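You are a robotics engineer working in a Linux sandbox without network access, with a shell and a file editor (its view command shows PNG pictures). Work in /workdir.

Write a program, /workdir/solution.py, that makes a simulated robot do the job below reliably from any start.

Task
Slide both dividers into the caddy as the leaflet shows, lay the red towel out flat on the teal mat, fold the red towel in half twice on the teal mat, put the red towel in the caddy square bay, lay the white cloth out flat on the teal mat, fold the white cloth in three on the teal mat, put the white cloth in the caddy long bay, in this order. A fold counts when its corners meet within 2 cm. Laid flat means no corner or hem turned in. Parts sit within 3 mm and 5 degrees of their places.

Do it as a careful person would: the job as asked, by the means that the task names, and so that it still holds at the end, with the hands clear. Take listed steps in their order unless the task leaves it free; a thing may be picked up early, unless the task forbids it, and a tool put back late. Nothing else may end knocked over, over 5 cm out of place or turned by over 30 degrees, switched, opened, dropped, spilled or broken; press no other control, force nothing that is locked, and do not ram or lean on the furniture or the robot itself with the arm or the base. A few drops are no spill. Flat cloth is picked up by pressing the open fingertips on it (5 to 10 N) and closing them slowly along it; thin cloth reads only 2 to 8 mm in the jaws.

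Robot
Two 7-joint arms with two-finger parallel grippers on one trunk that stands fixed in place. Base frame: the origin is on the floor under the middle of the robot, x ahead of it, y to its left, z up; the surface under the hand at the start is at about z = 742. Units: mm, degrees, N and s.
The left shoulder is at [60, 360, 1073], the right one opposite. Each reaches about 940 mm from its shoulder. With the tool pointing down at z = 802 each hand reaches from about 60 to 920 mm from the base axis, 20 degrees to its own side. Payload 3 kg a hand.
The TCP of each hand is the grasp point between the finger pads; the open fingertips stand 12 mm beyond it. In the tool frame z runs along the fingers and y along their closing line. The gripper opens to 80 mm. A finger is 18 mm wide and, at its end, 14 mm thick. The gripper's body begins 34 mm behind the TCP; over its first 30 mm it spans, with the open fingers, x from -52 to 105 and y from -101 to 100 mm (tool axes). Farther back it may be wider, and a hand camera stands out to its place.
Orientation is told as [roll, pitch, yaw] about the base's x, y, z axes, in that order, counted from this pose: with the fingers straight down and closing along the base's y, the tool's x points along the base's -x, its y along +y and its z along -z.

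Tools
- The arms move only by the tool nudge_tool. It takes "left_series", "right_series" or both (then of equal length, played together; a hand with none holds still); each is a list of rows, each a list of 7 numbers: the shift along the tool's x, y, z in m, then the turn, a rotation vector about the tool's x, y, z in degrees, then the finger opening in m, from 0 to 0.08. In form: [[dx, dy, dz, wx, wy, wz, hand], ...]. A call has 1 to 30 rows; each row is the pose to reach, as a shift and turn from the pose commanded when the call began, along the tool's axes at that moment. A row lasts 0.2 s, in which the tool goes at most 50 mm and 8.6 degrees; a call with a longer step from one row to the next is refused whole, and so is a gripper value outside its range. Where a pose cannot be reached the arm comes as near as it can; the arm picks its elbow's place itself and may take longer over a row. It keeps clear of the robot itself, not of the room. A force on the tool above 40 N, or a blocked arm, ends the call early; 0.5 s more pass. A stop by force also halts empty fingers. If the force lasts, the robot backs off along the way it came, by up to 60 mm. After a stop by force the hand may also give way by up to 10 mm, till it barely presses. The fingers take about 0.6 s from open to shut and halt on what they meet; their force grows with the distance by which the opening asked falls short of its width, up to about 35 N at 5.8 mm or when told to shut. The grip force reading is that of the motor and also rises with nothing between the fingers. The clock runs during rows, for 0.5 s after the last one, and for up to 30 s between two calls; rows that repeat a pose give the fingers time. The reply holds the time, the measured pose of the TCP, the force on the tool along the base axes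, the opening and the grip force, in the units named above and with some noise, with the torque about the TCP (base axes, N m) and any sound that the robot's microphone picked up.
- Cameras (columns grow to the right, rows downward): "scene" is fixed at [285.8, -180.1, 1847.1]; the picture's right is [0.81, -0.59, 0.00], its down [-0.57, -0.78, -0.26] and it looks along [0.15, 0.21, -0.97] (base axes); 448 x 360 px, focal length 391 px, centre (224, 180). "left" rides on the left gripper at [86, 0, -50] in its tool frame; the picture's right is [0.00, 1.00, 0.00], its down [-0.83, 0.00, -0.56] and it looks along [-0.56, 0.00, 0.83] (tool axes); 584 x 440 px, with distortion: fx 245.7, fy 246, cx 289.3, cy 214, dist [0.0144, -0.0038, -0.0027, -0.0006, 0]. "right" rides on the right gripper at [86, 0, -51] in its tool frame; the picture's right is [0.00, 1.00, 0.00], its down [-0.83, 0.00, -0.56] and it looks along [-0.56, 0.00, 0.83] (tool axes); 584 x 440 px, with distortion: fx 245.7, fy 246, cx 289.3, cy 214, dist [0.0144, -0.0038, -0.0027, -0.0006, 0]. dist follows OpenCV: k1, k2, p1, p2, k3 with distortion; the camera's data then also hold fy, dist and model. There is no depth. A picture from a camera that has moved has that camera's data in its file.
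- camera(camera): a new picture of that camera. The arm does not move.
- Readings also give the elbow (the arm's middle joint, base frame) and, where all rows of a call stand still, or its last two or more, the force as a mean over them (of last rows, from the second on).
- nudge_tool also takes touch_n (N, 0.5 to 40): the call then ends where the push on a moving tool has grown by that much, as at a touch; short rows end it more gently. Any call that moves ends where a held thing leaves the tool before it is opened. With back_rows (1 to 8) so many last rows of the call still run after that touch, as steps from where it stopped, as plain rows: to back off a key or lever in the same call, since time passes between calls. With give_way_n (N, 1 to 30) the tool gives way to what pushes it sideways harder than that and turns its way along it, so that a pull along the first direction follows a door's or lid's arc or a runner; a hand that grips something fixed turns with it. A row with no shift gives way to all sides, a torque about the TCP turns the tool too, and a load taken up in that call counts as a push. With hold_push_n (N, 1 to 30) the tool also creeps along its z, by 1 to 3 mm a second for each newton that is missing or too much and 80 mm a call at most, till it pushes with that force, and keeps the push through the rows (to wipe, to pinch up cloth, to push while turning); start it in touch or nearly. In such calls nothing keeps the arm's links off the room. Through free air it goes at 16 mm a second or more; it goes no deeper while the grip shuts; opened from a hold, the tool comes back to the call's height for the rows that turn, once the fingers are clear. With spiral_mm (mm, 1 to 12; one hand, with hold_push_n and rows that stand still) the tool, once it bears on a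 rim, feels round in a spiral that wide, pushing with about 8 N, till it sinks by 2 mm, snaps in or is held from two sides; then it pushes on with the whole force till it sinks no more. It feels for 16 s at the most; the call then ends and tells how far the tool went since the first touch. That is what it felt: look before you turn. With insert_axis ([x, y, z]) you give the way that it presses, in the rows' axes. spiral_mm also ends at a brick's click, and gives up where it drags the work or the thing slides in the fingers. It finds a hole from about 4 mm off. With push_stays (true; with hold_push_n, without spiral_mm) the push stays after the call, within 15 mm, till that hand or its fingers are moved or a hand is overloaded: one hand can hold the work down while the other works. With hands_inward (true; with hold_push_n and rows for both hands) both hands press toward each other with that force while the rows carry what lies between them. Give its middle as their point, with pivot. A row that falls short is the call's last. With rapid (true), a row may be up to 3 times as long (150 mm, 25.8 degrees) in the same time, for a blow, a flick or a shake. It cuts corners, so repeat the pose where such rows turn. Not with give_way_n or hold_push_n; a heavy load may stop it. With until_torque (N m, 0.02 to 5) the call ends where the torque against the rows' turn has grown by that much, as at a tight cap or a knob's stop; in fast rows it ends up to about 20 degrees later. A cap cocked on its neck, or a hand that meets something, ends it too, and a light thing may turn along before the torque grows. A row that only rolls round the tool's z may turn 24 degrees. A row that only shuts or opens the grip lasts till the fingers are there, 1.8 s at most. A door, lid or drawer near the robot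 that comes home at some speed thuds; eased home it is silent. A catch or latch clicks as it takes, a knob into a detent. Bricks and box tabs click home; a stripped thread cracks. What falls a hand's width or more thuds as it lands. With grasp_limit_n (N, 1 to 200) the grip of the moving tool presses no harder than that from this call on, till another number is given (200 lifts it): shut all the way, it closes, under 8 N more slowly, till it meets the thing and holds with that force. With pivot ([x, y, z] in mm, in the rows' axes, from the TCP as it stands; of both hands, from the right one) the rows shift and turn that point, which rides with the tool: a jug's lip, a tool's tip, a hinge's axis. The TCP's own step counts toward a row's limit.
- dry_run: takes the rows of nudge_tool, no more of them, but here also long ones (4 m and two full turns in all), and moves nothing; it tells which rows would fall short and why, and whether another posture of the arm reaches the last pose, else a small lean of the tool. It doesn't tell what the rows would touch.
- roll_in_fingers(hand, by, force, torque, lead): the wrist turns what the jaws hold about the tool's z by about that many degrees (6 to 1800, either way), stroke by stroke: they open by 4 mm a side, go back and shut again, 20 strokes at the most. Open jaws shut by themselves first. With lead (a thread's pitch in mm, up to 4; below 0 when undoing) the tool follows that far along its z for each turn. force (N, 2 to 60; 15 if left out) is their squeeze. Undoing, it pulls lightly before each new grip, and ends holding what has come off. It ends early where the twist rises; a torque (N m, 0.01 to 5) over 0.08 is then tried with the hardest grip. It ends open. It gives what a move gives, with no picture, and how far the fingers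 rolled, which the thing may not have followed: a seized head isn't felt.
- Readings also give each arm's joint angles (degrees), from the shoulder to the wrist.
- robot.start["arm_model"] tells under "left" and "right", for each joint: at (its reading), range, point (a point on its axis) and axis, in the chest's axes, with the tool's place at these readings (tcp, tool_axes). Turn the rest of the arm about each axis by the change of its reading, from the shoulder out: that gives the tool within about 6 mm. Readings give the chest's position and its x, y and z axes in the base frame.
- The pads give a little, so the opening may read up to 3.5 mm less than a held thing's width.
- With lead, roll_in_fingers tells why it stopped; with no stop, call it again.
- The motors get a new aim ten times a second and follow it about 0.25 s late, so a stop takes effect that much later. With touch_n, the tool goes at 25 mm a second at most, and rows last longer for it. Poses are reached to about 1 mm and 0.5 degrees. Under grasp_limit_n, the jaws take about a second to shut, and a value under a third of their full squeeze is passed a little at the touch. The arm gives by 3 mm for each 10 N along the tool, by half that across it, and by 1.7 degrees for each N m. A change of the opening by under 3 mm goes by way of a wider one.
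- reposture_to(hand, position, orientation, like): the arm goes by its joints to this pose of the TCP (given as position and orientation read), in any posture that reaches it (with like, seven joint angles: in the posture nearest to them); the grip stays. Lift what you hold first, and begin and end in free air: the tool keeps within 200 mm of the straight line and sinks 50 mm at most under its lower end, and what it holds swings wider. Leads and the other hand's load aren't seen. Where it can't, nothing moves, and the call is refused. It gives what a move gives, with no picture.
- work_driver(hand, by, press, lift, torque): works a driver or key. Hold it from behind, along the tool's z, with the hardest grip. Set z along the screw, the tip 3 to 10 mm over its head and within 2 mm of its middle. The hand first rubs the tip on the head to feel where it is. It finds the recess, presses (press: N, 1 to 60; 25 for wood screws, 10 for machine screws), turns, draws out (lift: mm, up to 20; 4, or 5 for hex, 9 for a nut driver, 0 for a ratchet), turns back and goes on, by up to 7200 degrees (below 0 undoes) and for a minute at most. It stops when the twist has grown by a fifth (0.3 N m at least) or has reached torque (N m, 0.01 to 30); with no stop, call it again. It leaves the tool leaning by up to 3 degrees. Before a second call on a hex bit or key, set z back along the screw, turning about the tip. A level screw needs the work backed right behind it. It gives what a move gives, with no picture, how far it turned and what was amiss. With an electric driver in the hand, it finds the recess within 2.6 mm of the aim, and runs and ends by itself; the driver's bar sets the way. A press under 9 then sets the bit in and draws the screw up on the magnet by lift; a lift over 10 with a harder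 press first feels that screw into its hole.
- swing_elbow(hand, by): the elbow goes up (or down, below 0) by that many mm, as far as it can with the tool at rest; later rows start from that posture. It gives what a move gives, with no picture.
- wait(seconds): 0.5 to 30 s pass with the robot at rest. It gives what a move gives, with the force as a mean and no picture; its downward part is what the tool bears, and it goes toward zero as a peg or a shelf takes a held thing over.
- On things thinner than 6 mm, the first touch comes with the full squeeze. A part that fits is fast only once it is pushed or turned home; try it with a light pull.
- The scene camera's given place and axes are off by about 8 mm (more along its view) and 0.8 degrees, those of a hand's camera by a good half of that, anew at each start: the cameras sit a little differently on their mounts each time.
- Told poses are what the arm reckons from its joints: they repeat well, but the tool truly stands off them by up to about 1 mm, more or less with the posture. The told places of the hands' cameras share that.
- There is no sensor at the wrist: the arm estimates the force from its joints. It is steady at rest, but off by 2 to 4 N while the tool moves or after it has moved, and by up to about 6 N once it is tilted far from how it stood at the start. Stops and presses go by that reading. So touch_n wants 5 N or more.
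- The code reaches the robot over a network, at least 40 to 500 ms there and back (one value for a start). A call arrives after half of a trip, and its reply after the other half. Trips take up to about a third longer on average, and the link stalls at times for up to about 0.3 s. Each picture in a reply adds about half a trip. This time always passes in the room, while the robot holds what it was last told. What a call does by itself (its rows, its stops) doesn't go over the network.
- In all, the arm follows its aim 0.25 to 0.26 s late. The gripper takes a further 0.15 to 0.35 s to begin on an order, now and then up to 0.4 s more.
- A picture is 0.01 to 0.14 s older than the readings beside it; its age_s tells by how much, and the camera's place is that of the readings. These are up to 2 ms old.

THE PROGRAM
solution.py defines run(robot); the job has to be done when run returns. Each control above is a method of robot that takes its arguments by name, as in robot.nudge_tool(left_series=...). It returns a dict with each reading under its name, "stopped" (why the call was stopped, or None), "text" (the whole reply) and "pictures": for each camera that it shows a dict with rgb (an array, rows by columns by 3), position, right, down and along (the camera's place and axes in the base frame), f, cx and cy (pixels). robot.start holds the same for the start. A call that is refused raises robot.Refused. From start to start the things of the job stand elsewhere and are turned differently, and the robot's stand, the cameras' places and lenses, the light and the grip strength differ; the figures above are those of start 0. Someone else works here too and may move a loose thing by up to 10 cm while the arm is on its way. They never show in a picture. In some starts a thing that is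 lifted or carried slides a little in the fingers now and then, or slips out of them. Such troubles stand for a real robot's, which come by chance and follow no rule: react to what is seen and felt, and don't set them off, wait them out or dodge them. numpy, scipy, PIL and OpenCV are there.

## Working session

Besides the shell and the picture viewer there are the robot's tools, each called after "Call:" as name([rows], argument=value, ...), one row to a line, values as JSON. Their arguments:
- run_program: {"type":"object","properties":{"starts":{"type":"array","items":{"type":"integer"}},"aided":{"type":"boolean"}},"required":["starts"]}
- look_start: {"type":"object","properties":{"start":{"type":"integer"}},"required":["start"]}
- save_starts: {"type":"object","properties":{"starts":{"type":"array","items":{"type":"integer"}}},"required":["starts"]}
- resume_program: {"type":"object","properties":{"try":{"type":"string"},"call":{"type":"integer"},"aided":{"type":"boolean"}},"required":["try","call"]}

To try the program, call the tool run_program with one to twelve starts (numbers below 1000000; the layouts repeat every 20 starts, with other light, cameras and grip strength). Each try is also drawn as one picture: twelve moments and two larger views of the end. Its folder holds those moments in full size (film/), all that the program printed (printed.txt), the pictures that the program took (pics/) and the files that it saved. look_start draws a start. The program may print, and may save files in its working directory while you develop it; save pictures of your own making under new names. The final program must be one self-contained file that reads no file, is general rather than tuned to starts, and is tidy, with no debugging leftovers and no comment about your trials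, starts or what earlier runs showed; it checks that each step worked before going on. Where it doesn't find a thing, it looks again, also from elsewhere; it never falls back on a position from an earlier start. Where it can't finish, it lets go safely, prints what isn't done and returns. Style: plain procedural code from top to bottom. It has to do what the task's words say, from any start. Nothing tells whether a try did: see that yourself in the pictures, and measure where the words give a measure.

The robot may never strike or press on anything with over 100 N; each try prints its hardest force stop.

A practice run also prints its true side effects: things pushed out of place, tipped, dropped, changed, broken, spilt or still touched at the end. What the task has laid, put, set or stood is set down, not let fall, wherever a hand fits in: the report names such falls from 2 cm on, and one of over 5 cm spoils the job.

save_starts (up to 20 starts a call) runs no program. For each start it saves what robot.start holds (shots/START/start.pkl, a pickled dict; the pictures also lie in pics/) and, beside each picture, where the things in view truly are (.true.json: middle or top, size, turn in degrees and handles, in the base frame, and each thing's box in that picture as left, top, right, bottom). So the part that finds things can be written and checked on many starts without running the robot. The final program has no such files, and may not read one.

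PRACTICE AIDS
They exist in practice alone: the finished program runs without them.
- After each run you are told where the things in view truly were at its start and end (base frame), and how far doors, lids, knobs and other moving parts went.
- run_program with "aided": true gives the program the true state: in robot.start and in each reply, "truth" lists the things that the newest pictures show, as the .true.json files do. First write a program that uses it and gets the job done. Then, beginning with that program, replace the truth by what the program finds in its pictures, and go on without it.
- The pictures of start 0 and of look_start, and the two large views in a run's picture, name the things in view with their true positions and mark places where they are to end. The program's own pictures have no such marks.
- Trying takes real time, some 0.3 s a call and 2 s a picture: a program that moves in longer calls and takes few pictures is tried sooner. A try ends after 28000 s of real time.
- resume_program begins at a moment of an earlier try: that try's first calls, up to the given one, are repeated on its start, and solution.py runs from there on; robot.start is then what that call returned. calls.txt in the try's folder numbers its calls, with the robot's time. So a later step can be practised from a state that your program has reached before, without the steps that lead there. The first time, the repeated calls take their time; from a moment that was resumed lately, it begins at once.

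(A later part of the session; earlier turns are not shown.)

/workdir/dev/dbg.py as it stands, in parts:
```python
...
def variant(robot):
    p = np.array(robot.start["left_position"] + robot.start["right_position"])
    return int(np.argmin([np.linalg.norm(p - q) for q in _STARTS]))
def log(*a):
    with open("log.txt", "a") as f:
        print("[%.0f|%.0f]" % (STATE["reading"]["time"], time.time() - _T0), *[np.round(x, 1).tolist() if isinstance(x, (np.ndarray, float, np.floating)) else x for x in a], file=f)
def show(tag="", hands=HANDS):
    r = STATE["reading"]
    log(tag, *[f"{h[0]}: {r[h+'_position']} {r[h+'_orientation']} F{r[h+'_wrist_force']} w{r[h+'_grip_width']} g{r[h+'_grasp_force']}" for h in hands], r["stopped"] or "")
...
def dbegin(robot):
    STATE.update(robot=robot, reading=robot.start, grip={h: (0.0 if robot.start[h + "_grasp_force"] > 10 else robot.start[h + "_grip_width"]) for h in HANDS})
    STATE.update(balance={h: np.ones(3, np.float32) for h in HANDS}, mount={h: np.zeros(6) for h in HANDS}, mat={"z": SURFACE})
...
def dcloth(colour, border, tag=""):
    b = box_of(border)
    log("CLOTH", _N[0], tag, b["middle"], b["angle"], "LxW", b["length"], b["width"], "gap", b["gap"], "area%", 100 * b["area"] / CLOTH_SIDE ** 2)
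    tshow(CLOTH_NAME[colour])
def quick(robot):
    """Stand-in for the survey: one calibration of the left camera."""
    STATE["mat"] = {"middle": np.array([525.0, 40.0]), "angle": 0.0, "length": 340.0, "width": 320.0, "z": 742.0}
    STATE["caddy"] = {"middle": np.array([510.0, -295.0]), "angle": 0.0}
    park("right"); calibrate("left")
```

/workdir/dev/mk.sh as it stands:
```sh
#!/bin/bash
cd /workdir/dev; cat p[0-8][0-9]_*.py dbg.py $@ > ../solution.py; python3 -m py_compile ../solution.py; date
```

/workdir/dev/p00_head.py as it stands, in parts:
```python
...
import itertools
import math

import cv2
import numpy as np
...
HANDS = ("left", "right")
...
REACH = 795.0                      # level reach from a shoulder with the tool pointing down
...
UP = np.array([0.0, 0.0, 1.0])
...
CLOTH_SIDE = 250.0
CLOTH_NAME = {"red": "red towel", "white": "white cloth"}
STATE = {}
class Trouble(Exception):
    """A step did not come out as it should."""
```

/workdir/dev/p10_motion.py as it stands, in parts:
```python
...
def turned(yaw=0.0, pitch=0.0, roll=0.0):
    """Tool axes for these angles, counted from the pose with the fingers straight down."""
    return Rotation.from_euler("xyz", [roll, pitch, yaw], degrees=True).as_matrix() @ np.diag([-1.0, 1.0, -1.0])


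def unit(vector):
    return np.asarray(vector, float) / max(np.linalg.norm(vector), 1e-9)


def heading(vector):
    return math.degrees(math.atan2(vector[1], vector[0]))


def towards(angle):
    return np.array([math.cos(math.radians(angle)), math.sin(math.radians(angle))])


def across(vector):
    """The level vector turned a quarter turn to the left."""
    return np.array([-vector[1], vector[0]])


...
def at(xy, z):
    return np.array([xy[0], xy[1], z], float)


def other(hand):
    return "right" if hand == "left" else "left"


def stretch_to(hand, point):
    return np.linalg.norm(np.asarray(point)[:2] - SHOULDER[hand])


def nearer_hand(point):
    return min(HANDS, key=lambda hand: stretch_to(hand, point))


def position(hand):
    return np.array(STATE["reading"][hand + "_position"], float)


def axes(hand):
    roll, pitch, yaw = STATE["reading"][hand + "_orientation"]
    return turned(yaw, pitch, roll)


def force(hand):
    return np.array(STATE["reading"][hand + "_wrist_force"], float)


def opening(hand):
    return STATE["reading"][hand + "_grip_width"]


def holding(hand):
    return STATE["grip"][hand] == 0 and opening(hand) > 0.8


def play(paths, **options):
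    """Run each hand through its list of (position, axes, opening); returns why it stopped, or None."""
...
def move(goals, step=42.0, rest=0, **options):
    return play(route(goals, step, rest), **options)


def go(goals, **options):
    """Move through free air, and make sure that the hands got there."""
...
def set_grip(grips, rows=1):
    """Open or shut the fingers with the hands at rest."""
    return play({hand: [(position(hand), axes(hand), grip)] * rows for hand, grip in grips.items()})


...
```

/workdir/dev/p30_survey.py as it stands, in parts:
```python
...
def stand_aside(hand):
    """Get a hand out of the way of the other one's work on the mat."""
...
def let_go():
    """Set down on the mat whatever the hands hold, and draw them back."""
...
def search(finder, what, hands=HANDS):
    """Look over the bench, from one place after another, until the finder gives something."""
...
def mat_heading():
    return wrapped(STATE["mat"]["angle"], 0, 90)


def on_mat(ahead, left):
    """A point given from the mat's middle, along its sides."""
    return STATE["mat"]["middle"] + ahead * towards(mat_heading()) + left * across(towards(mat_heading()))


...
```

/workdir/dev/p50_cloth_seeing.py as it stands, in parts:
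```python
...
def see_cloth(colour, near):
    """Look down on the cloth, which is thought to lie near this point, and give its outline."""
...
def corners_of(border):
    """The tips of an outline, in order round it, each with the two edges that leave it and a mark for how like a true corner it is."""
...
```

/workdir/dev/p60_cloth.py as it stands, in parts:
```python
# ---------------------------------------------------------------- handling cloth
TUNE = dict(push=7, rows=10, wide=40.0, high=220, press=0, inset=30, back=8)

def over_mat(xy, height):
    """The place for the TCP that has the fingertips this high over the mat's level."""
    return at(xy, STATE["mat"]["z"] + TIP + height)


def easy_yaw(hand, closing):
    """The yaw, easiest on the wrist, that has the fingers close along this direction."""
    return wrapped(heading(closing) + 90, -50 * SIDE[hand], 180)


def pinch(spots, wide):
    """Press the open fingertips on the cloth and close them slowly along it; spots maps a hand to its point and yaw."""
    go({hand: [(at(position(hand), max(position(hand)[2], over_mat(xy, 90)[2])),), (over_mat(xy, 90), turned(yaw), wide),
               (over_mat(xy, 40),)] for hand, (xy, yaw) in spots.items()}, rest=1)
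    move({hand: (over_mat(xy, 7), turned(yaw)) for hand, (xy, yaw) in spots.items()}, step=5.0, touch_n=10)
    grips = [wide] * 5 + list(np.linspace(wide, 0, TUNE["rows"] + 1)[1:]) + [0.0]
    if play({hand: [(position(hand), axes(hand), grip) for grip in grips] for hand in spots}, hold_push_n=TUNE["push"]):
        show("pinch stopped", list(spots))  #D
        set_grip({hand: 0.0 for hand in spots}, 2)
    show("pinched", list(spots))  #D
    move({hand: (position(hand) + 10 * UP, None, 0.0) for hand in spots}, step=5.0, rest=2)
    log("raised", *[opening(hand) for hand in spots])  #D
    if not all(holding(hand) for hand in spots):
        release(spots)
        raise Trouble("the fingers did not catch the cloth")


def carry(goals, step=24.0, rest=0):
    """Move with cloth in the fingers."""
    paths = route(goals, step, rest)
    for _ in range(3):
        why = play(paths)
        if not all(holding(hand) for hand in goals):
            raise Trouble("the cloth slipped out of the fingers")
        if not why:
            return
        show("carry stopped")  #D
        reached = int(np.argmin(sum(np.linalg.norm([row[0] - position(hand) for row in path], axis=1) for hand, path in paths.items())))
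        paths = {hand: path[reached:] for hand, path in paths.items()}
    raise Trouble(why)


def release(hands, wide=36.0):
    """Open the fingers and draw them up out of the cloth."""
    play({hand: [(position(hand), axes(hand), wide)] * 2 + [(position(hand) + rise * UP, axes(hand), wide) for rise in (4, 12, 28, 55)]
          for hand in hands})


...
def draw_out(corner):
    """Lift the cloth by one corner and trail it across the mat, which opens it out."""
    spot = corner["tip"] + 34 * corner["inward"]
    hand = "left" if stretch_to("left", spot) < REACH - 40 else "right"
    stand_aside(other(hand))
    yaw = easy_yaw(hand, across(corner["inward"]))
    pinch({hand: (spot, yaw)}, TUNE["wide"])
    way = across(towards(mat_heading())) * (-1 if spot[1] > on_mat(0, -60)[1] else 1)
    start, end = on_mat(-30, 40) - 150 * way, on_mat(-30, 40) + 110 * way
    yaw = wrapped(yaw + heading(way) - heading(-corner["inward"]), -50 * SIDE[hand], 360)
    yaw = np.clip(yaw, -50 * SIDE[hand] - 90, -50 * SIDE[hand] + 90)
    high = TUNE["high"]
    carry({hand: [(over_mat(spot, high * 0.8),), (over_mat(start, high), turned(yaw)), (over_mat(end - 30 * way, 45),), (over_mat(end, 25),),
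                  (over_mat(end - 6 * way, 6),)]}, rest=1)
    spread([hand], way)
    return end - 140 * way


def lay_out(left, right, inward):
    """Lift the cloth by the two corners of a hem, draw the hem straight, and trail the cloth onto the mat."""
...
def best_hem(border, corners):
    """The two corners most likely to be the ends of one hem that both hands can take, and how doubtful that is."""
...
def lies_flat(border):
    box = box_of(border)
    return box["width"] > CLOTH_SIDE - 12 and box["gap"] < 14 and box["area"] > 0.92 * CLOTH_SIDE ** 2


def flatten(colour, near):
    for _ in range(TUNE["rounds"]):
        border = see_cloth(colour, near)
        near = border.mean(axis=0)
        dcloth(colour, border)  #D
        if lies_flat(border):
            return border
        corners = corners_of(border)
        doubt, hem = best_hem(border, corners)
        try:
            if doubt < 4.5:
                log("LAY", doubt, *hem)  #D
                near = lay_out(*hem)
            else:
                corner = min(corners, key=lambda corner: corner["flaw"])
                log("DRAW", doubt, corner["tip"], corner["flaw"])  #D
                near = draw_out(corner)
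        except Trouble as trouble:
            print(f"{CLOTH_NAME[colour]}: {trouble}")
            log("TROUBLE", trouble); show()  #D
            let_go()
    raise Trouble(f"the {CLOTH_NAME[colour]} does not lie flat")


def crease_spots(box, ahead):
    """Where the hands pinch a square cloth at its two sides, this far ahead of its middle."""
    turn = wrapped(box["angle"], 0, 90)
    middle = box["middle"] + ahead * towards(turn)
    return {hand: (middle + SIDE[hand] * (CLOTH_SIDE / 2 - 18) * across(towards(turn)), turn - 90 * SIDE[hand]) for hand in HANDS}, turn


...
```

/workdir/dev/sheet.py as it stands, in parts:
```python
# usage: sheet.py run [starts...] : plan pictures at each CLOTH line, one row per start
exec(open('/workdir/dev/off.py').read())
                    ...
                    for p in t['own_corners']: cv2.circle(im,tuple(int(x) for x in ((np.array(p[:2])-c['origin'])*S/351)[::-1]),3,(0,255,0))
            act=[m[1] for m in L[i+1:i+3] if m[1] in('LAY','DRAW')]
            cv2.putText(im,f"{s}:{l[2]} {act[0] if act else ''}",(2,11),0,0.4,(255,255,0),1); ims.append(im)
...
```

```bash
cd /workdir/dev
cat > e10.py <<'E'
def press(hand, xy, pose, z, depth, step):
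    """returns interference"""
    move({hand: (at(xy, z + 5), pose)}, step=6.0, rest=1)
    why = move({hand: (at(xy, z - depth), pose)}, step=step, rest=2)
    log("press", xy, step, "z", position(hand)[2], "sunk", position(hand)[2] - z + depth, force(hand), (why or "")[:40])
    return position(hand)[2] - z + depth
def run(robot):
    dbegin(robot); quickstate()
    h='left'
    for xy,step in (((379,158),0.5),((379,158),1.2),((379,158),3),((540,149),0.5),((540,149),1.2),((540,149),3)):
        xy=np.array(xy,float); way=towards(-84)
        pose = Rotation.from_rotvec(-8 * at(across(way), 0), degrees=True).as_matrix() @ turned(easy_yaw(h, way))
        go({h:[(at(position(h),max(position(h)[2],790)),),(over_mat(xy,30),pose,0.0)]})
        press(h,xy,pose,758.3,2.2,step)
        p=position(h)
        why=move({h:[(p+at(way*8,0),pose),(p,pose)]},step=3.0,rest=2); show('rub',[h])
        move({h:(p+25*UP,)})
    for xy,w,yaw in (((560,70),40,-90),((560,70),32,-90),((480,170),40,0),((480,170),48,-45)):
        xy=np.array(xy,float); pose=turned(yaw)
        go({h:[(at(position(h),max(position(h)[2],790)),),(over_mat(xy,30),pose,w)]})
        press(h,xy,pose,756.5,2.2,0.8)
        p=position(h)
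        play({h:[(p,pose,g) for g in list(np.linspace(w,0,9)[1:])+[0,0]]}); show('closed',[h])
        move({h:(p+12*UP,)},step=5.0,rest=2); show('raised',[h])
        move({h:(p,)},step=2.0,rest=1); show('down',[h])
        move({h:(position(h)-2*UP,)},step=1.0,rest=1)
        p=position(h)
        play({h:[(p,pose,g) for g in list(np.linspace(0,w,7)[1:])+[w,w]]}); show('opened',[h])
        move({h:(p+25*UP,)})
    b=see_cloth('red',np.array([480.,160])); dcloth('red',b)
E
cat >> dbg.py <<'E'
def quickstate():
    STATE["mat"] = {"middle": np.array([525.0, 40.0]), "angle": 0.0, "length": 340.0, "width": 320.0, "z": 742.0}
    STATE["caddy"] = {"middle": np.array([510.0, -295.0]), "angle": 0.0}
E
./mk.sh e10.py; tail -2 ../runs/010_start6/calls.txt
```

```text
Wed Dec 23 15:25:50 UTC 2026
80 149.9 s nudge_tool
81 150.1 s camera
```

Call:
resume_program(try="010_start6", call=81, aided=true)

```text
start 6: the program ran to its end; ended at 294 s after 68 calls; force stops 18, the hardest at 40 N; side effects: none; picture: runs/011_start6/film.png
truly, at the start (base frame, mm): long divider middle [510.0, 476.0, 769.0], turned -90.0 degrees; short divider middle [510.0, 417.0, 769.0], turned -90.0 degrees; red towel middle [449.0, 309.0, 756.0], its own corners [[382.0, 377.0, 753.0], [386.0, 242.0, 742.0], [508.0, 230.0, 749.0], [533.0, 359.0, 741.0]], 31% lying open; teal mat top [525.0, 40.0, 742.0], turned -90.0 degrees; caddy square bay top [457.0, -232.0, 744.0], turned -90.0 degrees; white cloth middle [624.0, 300.0, 755.0], its own corners [[575.0, 381.0, 741.0], [577.0, 242.0, 741.0], [705.0, 211.0, 741.0], [681.0, 391.0, 741.0]], 36% lying open; caddy long bay top [510.0, -382.0, 744.0], turned -90.0 degrees; leaflet middle [825.0, 55.0, 873.0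], turned -90.0 degrees; caddy middle [510.0, -295.0, 760.0], turned -90.0 degrees
truly, at the end (base frame, mm): long divider middle [510.0, 476.0, 769.0], turned -90.0 degrees; short divider middle [510.0, 417.0, 769.0], turned -90.0 degrees; red towel middle [478.0, 163.0, 747.0], its own corners [[389.0, 306.0, 750.0], [425.0, 155.0, 743.0], [585.0, 29.0, 746.0], [565.0, 273.0, 741.0]], 73% lying open; teal mat top [525.0, 40.0, 742.0], turned -90.0 degrees; caddy square bay top [457.0, -232.0, 744.0], turned -90.0 degrees; white cloth middle [626.0, 287.0, 754.0], its own corners [[573.0, 389.0, 741.0], [581.0, 197.0, 745.0], [715.0, 199.0, 741.0], [680.0, 392.0, 741.0]], 45% lying open; caddy long bay top [510.0, -382.0, 744.0], turned -90.0 degrees; leaflet middle [825.0, 55.0, 873.0], turned -90.0 degrees; caddy middle [510.0, -295.0, 760.0], turned -90.0 degrees
```

```bash
cd /workdir; cat runs/011_start6/log.txt | cut -c1-150 | sed 's/, /,/g'
```

```text
[159|303] press [379.0,158.0] 0.5 z 758.1 sunk 2.0 [-0.1,-1.7,2.1] 
[160|308] rub l: [378.3,154.7,758.3] [-7.9,-0.1,6.0] F[-1.5,1.2,0.3] w0.0 g30.2 stopped in row 4 (left hand): the force on the tool passed its l
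[167|321] press [379.0,158.0] 1.2 z 758.1 sunk 2.0 [0.9,-0.7,1.3] 
[168|325] rub l: [377.7,157.1,758.6] [-7.7,-0.1,6.1] F[0.2,-1.1,0.0] w0.0 g29.3 stopped in row 3 (left hand): the force on the tool passed its l
[174|340] press [379.0,158.0] 3 z 758.0 sunk 1.9 [1.9,-1.5,1.9] 
[176|345] rub l: [377.9,154.8,758.2] [-7.6,0.3,6.0] F[0.5,-0.3,1.1] w0.0 g29.2 stopped in row 4 (left hand): the force on the tool passed its li
[185|365] press [540.0,149.0] 0.5 z 757.9 sunk 1.8 [-1.5,0.0,3.4] 
[187|373] rub l: [540.5,147.9,758.0] [-8.4,-0.2,6.2] F[0.0,-3.2,3.4] w0.0 g29.2 
[194|389] press [540.0,149.0] 1.2 z 757.8 sunk 1.7 [-2.3,0.5,3.2] 
[196|398] rub l: [540.5,146.2,757.9] [-8.2,0.1,5.4] F[1.5,-2.9,3.3] w0.0 g29.8 
[202|410] press [540.0,149.0] 3 z 757.9 sunk 1.8 [-1.6,-1.1,5.7] 
[205|417] rub l: [540.0,147.5,757.8] [-8.0,-0.2,5.6] F[-0.4,-4.3,2.5] w0.0 g29.7 
[215|436] press [560.0,70.0] 0.8 z 756.4 sunk 2.1 [-2.6,-0.1,5.2] 
[219|450] closed l: [561.1,70.3,756.5] [0.0,-0.1,-90.0] F[0.5,-0.1,3.9] w0.0 g29.4 
[221|453] raised l: [559.2,70.0,766.3] [-0.2,-0.1,-90.0] F[0.3,-0.5,-2.6] w0.0 g29.3 
[223|458] down l: [560.0,70.2,756.7] [-0.1,-0.1,-90.0] F[-0.7,0.4,1.0] w0.0 g29.3 
[228|469] opened l: [559.2,69.4,756.5] [0.0,0.0,-89.9] F[-6.2,1.8,5.3] w39.6 g0.1 
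[236|482] press [560.0,70.0] 0.8 z 756.5 sunk 2.2 [-1.6,2.1,4.1] 
[240|498] closed l: [560.0,69.4,756.6] [0.0,0.3,-90.4] F[-0.5,2.1,4.0] w0.0 g29.7 
[242|503] raised l: [559.9,70.1,765.8] [-0.1,0.4,-90.4] F[0.2,0.2,-0.9] w0.0 g29.3 
[244|508] down l: [560.0,68.9,756.8] [-0.1,0.4,-90.4] F[0.7,-0.5,0.7] w0.0 g29.2 
[248|524] opened l: [559.6,68.4,756.6] [-0.1,0.0,-90.0] F[-3.8,0.5,5.0] w32.1 g0.0 
[258|548] press [480.0,170.0] 0.8 z 755.9 sunk 1.6 [-8.7,2.3,19.5] 
[260|555] closed l: [479.2,170.3,756.2] [0.0,0.1,0.0] F[0.3,0.7,-0.5] w17.7 g0.8 stopped in row 4 (left hand): the force on the tool passed its 
[262|562] raised l: [480.3,170.3,767.6] [-0.1,0.0,0.1] F[-0.7,-0.7,-3.1] w2.1 g17.1 
[264|572] down l: [481.0,170.6,760.0] [-0.2,-0.2,0.2] F[-2.0,0.2,10.7] w2.4 g17.0 
[268|586] opened l: [480.7,170.3,756.2] [0.0,0.0,0.0] F[0.2,-0.8,4.2] w16.5 g0.1 stopped in row 3 (left hand): the force on the tool passed its 
[277|609] press [480.0,170.0] 0.8 z 756.3 sunk 2.0 [0.5,1.5,1.8] stopped in row 12 (left hand): the force
[281|625] closed l: [479.9,169.6,756.5] [0.0,0.0,-45.0] F[0.3,-0.1,-1.0] w2.7 g38.0 
[283|632] raised l: [480.2,168.6,767.8] [0.0,0.0,-45.0] F[-1.8,1.7,-2.1] w2.7 g38.5 
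[285|640] down l: [480.0,169.5,756.6] [0.0,0.0,-45.0] F[-0.7,0.3,1.1] w2.7 g38.2 
[289|655] opened l: [479.1,169.7,756.4] [0.0,0.0,-45.0] F[0.1,1.1,0.0] w16.2 g0.0 stopped in row 3 (left hand): the force on the tool passed its
[293|664] look 1 left look_down see_cloth
[293|664] CLOTH 1  [480.4,156.8] -12.2 LxW 253.9 245.6 gap 80.2 area% 71.5
[293|664]  red towel [[389,306,750],[425,155,743],[585,29,746],[565,273,741]] open 0.7 top 762.0
```

```bash
cd /workdir; python3 - <<'E'
import glob,re
rows=[]
for d in sorted(glob.glob('runs/009_*')):
    s=int(d.split('start')[1]); L=open(d+'/log.txt').read().split('\n'); stop=None
    for i,l in enumerate(L):
        if 'pinch stopped' in l: stop=re.search(r'row (\d+) \((\w)',l).groups()+('L' if 'held' in l else 'F',)
        if '] pinched' in l:
            r=L[i+1].split('raised')[1].split()
            for (h,p,o),w in zip(re.findall(r'(\w): (\[.*?\]) (\[.*?\])',l),r):
                p=eval(p); rows.append(('rw'[s%2],h,round(p[0]),round(p[1]),p[2],round(eval(o)[2]),len(r),(6,9)[(s//2)%2],(8,14)[(s//4)%2],w,''.join(stop) if stop and stop[1]==h else '-',s))
            stop=None
for r in sorted(rows,key=lambda r:(r[0],r[1],r[2])): print(*r,end=' | ')
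E
```

```text
r l 397 157 757.2 -59 2 6 8 2.5 - 8 | r l 401 146 757.2 -66 2 9 14 2.4 8lF 6 | r l 408 160 756.4 -50 1 9 14 2.7 5lF 6 | r l 412 146 756.6 -66 2 6 8 2.8 - 0 | r l 414 170 756.8 -89 2 9 14 0.0 4lF 6 | r l 421 174 755.7 -76 1 6 8 0.0 - 0 | r l 426 189 756.6 -60 2 6 8 2.6 - 0 | r l 428 202 756.2 -78 1 9 8 0.7 4lF 2 | r l 429 189 756.4 -60 2 6 8 1.8 - 0 | r l 431 189 755.9 -61 2 6 8 2.0 - 0 | r l 434 195 757.5 -57 2 9 14 2.4 - 6 | r l 451 208 755.8 -86 1 6 8 0.0 - 8 | r l 453 206 756.0 -84 1 6 8 0.0 8lF 8 | r l 455 159 757.5 -8 1 9 8 1.8 12lL 2 | r l 463 74 756.7 -11 1 9 8 3.6 4lF 2 | r l 466 188 756.2 -79 1 9 8 2.3 5lF 10 | r l 472 181 756.5 -64 1 6 14 0.0 - 4 | r l 474 177 756.8 -63 1 6 14 2.0 - 4 | r l 485 -33 756.1 -115 1 9 8 2.9 - 2 | r l 492 -18 756.2 -113 1 9 8 2.3 - 10 | r l 492 176 756.5 -78 2 9 8 2.5 - 2 | r l 496 357 758.9 2 1 6 8 3.2 - 0 | r l 496 356 759.3 3 1 6 8 2.8 - 8 | r l 498 356 759.2 2 1 9 8 2.9 - 2 | r l 498 357 759.8 2 1 6 14 2.8 - 4 | r l 499 356 759.0 3 1 9 8 2.1 - 10 | r l 500 357 759.4 4 1 9 14 3.0 - 6 | r l 502 1 759.1 -80 1 6 14 3.5 - 4 | r l 504 191 757.0 -78 1 6 14 0.0 7lF 4 | r l 508 142 755.9 -138 1 6 8 2.7 - 8 | r l 517 210 755.9 -65 1 9 8 0.0 10lF 10 | r l 528 135 758.8 13 1 6 8 3.4 - 8 | r l 541 117 761.6 -116 1 9 14 7.5 12lL 6 | r l 542 215 754.1 -76 1 9 8 0.0 - 10 | r l 569 189 756.5 32 1 9 8 2.3 - 10 | r l 575 142 757.5 -118 2 6 14 2.5 - 4 | r r 415 -50 756.9 90 2 9 14 0.0 - 6 | r r 481 -32 757.8 114 2 9 14 2.4 - 6 | r r 486 -24 757.7 62 2 6 14 3.5 - 4 | r r 490 -25 757.2 114 2 6 8 3.4 - 0 | r r 511 -36 756.9 121 2 6 8 3.2 - 8 | r r 535 3 756.5 119 2 6 8 0.0 - 0 | r r 538 2 756.3 120 2 6 8 0.0 - 0 | r r 538 1 756.4 120 2 6 8 0.0 - 0 | r r 542 -40 756.5 102 2 9 8 2.5 - 2 | r r 550 18 755.4 123 2 9 14 1.5 - 6 | w l 429 156 756.2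 -22 1 6 8 2.1 7lF 9 | w l 431 162 756.2 -70 2 6 8 0.0 7lF 9 | w l 447 113 755.8 -8 1 6 8 0.0 6lF 1 | w l 448 112 755.8 -8 1 6 8 0.0 6lF 1 | w l 448 113 755.9 -9 1 6 8 0.0 7lF 1 | w l 449 113 755.8 -7 1 6 8 0.0 5lF 1 | w l 463 150 759.0 -60 1 9 14 2.3 - 7 | w l 464 159 758.0 -28 1 6 8 2.0 - 9 | w l 468 234 753.4 -98 1 9 8 3.6 - 11 | w l 481 65 756.0 18 1 6 14 0.0 - 5 | w l 484 68 754.8 -18 1 9 8 0.0 - 11 | w l 498 172 755.9 -66 1 6 8 0.0 6lF 9 | w l 500 173 755.3 -65 1 6 8 0.0 - 9 | w l 509 247 754.6 -73 1 6 14 3.0 - 5 | w l 519 158 756.4 -116 1 6 14 2.0 - 5 | w l 533 100 756.6 -112 1 9 14 2.3 - 7 | w l 555 174 754.6 -138 1 9 8 1.7 - 11 | w l 556 269 753.5 -104 2 9 8 0.0 - 3 | w l 570 226 754.3 -100 1 9 8 1.7 - 11 | w l 570 212 754.6 -72 1 9 8 1.3 - 11 | w l 571 161 756.0 18 1 6 14 2.0 - 5 | w l 584 216 754.7 -106 1 9 14 1.4 - 7 | w l 587 217 754.9 -107 1 9 14 0.0 - 7 | w l 597 364 754.1 -47 1 6 8 3.1 - 1 | w l 600 360 754.8 -51 1 9 14 2.3 - 7 | w l 666 360 753.6 -115 1 6 8 0.0 - 1 | w l 666 359 753.7 -115 1 6 14 0.0 - 5 | w l 667 360 755.0 -115 1 9 8 1.7 - 11 | w l 668 360 753.8 -116 1 9 8 0.0 - 3 | w l 668 360 754.0 -115 1 6 8 1.8 - 9 | w l 669 360 753.9 -116 1 9 14 0.0 - 7 | w l 690 232 753.4 -70 1 9 8 2.2 - 3 | w l 690 230 753.9 -73 1 6 14 2.2 - 5 | w r 500 -24 755.8 110 2 6 8 2.1 - 9 | w r 504 61 756.0 76 2 9 8 2.5 - 3 | 
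```

```bash
cd /workdir/dev; python3 - <<'E'
s=open('p60_cloth.py').read()
a=s.index('def pinch('); b=s.index('def carry(')
s=s[:a]+'''def touch_down(spots, wide):
    """Bring the fingertips to just over the cloth; spots maps a hand to its point and its tool axes."""
    go({hand: [(at(position(hand), max(position(hand)[2], over_mat(xy, 90)[2])),), (over_mat(xy, 90), pose, wide),
               (over_mat(xy, 32),)] for hand, (xy, pose) in spots.items()}, rest=1)
    move({hand: (over_mat(xy, 8), pose) for hand, (xy, pose) in spots.items()}, step=5.0, touch_n=12)


def press_through(rows, push):
    """Keep the fingertips pressed on the cloth through these rows of (point, opening), going on after a jolt."""
    poses = {hand: axes(hand) for hand in rows}
    for _ in range(5):
        why = play({hand: [(at(xy, position(hand)[2]), poses[hand], grip) for xy, grip in each[:1] * 4 + each]
                    for hand, each in rows.items()}, hold_push_n=push)
        if not why:
            return
        show("JOLT", list(rows))  #D
        row = re.search(r"row (\\d+)", why)
        done = max(int(row.group(1)) - 5, 0) if row else 0
        rows = {hand: each[min(done, len(each) - 1):] for hand, each in rows.items()}


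def pinch(spots, wide):
    """Press the open fingertips on the cloth and close them slowly along it; spots maps a hand to its point and yaw."""
    touch_down({hand: (xy, turned(yaw)) for hand, (xy, yaw) in spots.items()}, wide)
    press_through({hand: [(xy, grip) for grip in [*np.linspace(wide, 0, TUNE["rows"] + 1), 0.0]] for hand, (xy, _) in spots.items()},
                  TUNE["push"])
    set_grip({hand: 0.0 for hand in spots})
    show("pinched", list(spots))  #D
    move({hand: (position(hand) + 10 * UP, None, 0.0) for hand in spots}, step=5.0, rest=2)
    log("raised", *[opening(hand) for hand in spots])  #D
    if not all(holding(hand) for hand in spots):
        release(spots)
        raise Trouble("the fingers did not catch the cloth")


def stroke(lines):
    """Press the shut fingertips on the cloth and slide it along; lines maps a hand to its start and end."""
    poses = {}
    for hand, (start, end) in lines.items():
        way = unit(end - start)
        # The leading edge of the fingertips is raised, so that they ride up onto the mat.
        poses[hand] = Rotation.from_rotvec(-TUNE["tilt"] * at(across(way), 0), degrees=True).as_matrix() @ turned(easy_yaw(hand, way))
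    touch_down({hand: (lines[hand][0], pose) for hand, pose in poses.items()}, 0.0)
    count = int(np.clip(max(np.linalg.norm(end - start) for start, end in lines.values()) / 8, 5, 22))
    press_through({hand: [(start + (end - start) * share, 0.0) for share in [*np.linspace(0, 1, count + 1), 1]]
                   for hand, (start, end) in lines.items()}, TUNE["rub"])
    show("stroked", list(lines))  #D
    move({hand: (position(hand) + 60 * UP,) for hand in lines}, step=20.0)


'''+s[b:]
a=s.index('def flatten('); b=s.index('def crease_spots(')
s=s[:a]+'''def best_pull(border, corners):
    """The true corner that most needs drawing to its place on the mat, with its shift, or None."""
    middle, options = border.mean(axis=0), []
    for corner in corners:
        outward = unit(unit(corner["tip"] - middle) - corner["inward"])
        diagonal = towards(mat_heading() + 45 + 90 * round((heading(outward) - mat_heading() - 45) / 90))
        shift = on_mat(-10, 5) + diagonal * CLOTH_SIDE / math.sqrt(2) - corner["tip"]
        if unit(shift) @ outward > 0.25 and np.linalg.norm(shift) > 10:
            options.append((np.linalg.norm(shift) * (0.4 + unit(shift) @ outward) / (1 + 0.3 * corner["flaw"]), corner, shift))
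    return max(options, key=lambda option: option[0])[1:] if options else None


def pull(corner, shift):
    start = corner["tip"] + 16 * corner["inward"]
    end = start + unit(shift) * min(np.linalg.norm(shift) + 4, TUNE["far"])
    hands = [hand for hand in HANDS if max(stretch_to(hand, start), stretch_to(hand, end)) < REACH - 25] or [nearer_hand(start)]
    hand = (max if TUNE["farhand"] else min)(hands, key=lambda hand: stretch_to(hand, (start + end) / 2))
    log("DRAW", hand, corner["tip"], corner["flaw"], shift)  #D
    stand_aside(other(hand))
    stroke({hand: (start, end)})
    return (end - start) / 3


def flatten(colour, near):
    for _ in range(TUNE["rounds"]):
        border = see_cloth(colour, near)
        near = border.mean(axis=0)
        dcloth(colour, border)  #D
        if lies_flat(border) and np.linalg.norm(near - on_mat(0, 0)) < 30:
            return border
        corners = corners_of(border)
        true = [corner for corner in corners if corner["flaw"] < 1.8]
        doubt, hem = best_hem(border, corners)
        needed = best_pull(border, true)
        try:
            if needed and (len(true) >= 4 or doubt > 3 or np.linalg.norm(near - on_mat(0, 0)) > 130):
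                near = near + pull(*needed)
            elif doubt < 5:
                log("LAY", doubt, *hem)  #D
                near = lay_out(*hem)
            else:
                corner = min(corners, key=lambda corner: corner["flaw"])
                log("LIFT", doubt, corner["tip"], corner["flaw"])  #D
                near = draw_out(corner)
        except Trouble as trouble:
            print(f"{CLOTH_NAME[colour]}: {trouble}")
            log("TROUBLE", trouble); show()  #D
            let_go()
    raise Trouble(f"the {CLOTH_NAME[colour]} does not lie flat")


'''+s[b:]
s=s.replace('TUNE = dict(push=7, rows=10, wide=40.0, high=220, press=0, inset=30, back=8)','TUNE = dict(push=9, rows=10, wide=44.0, high=150, press=0, inset=37, back=8, tilt=12, rub=7, far=150, farhand=1)')
s=s.replace('corner["tip"] + 34 * corner["inward"]','corner["tip"] + 44 * corner["inward"]')
open('p60_cloth.py','w').write(s)
s=open('p00_head.py').read().replace('import math\n','import math\nimport re\n'); open('p00_head.py','w').write(s)
s=open('sheet.py').read().replace("('LAY','DRAW')","('LAY','DRAW','LIFT','TAUT')"); open('sheet.py','w').write(s)
E
cat > e11.py <<'E'
def run(robot):
    dbegin(robot); v=variant(robot)
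    col=('red','white')[v%2]; k=v//2
    TUNE.update(rounds=9, farhand=k%2, far=(110,170,110)[k//2], rub=(7,7,5)[k//2])
    log(col,TUNE)
    try:
        quick(robot)
        if v<4:
            h=HANDS[v//2]; stand_aside(other(h))
            for xy in (((400,150),(450,110)),((480,170),(560,70)),((400,-60),(450,-90)),((400,150),(560,-50)))[v]:
                xy=np.array(xy,float); log('BARE',h,xy); stroke({h:(xy,xy+[0,-25])})
        b=flatten(col,np.array([450.0,310.0]) if col=='red' else np.array([620.0,300.0]))
    except Trouble as t:
        print('FAILED',t)
E
./mk.sh e11.py
```

```text
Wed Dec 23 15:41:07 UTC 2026
```

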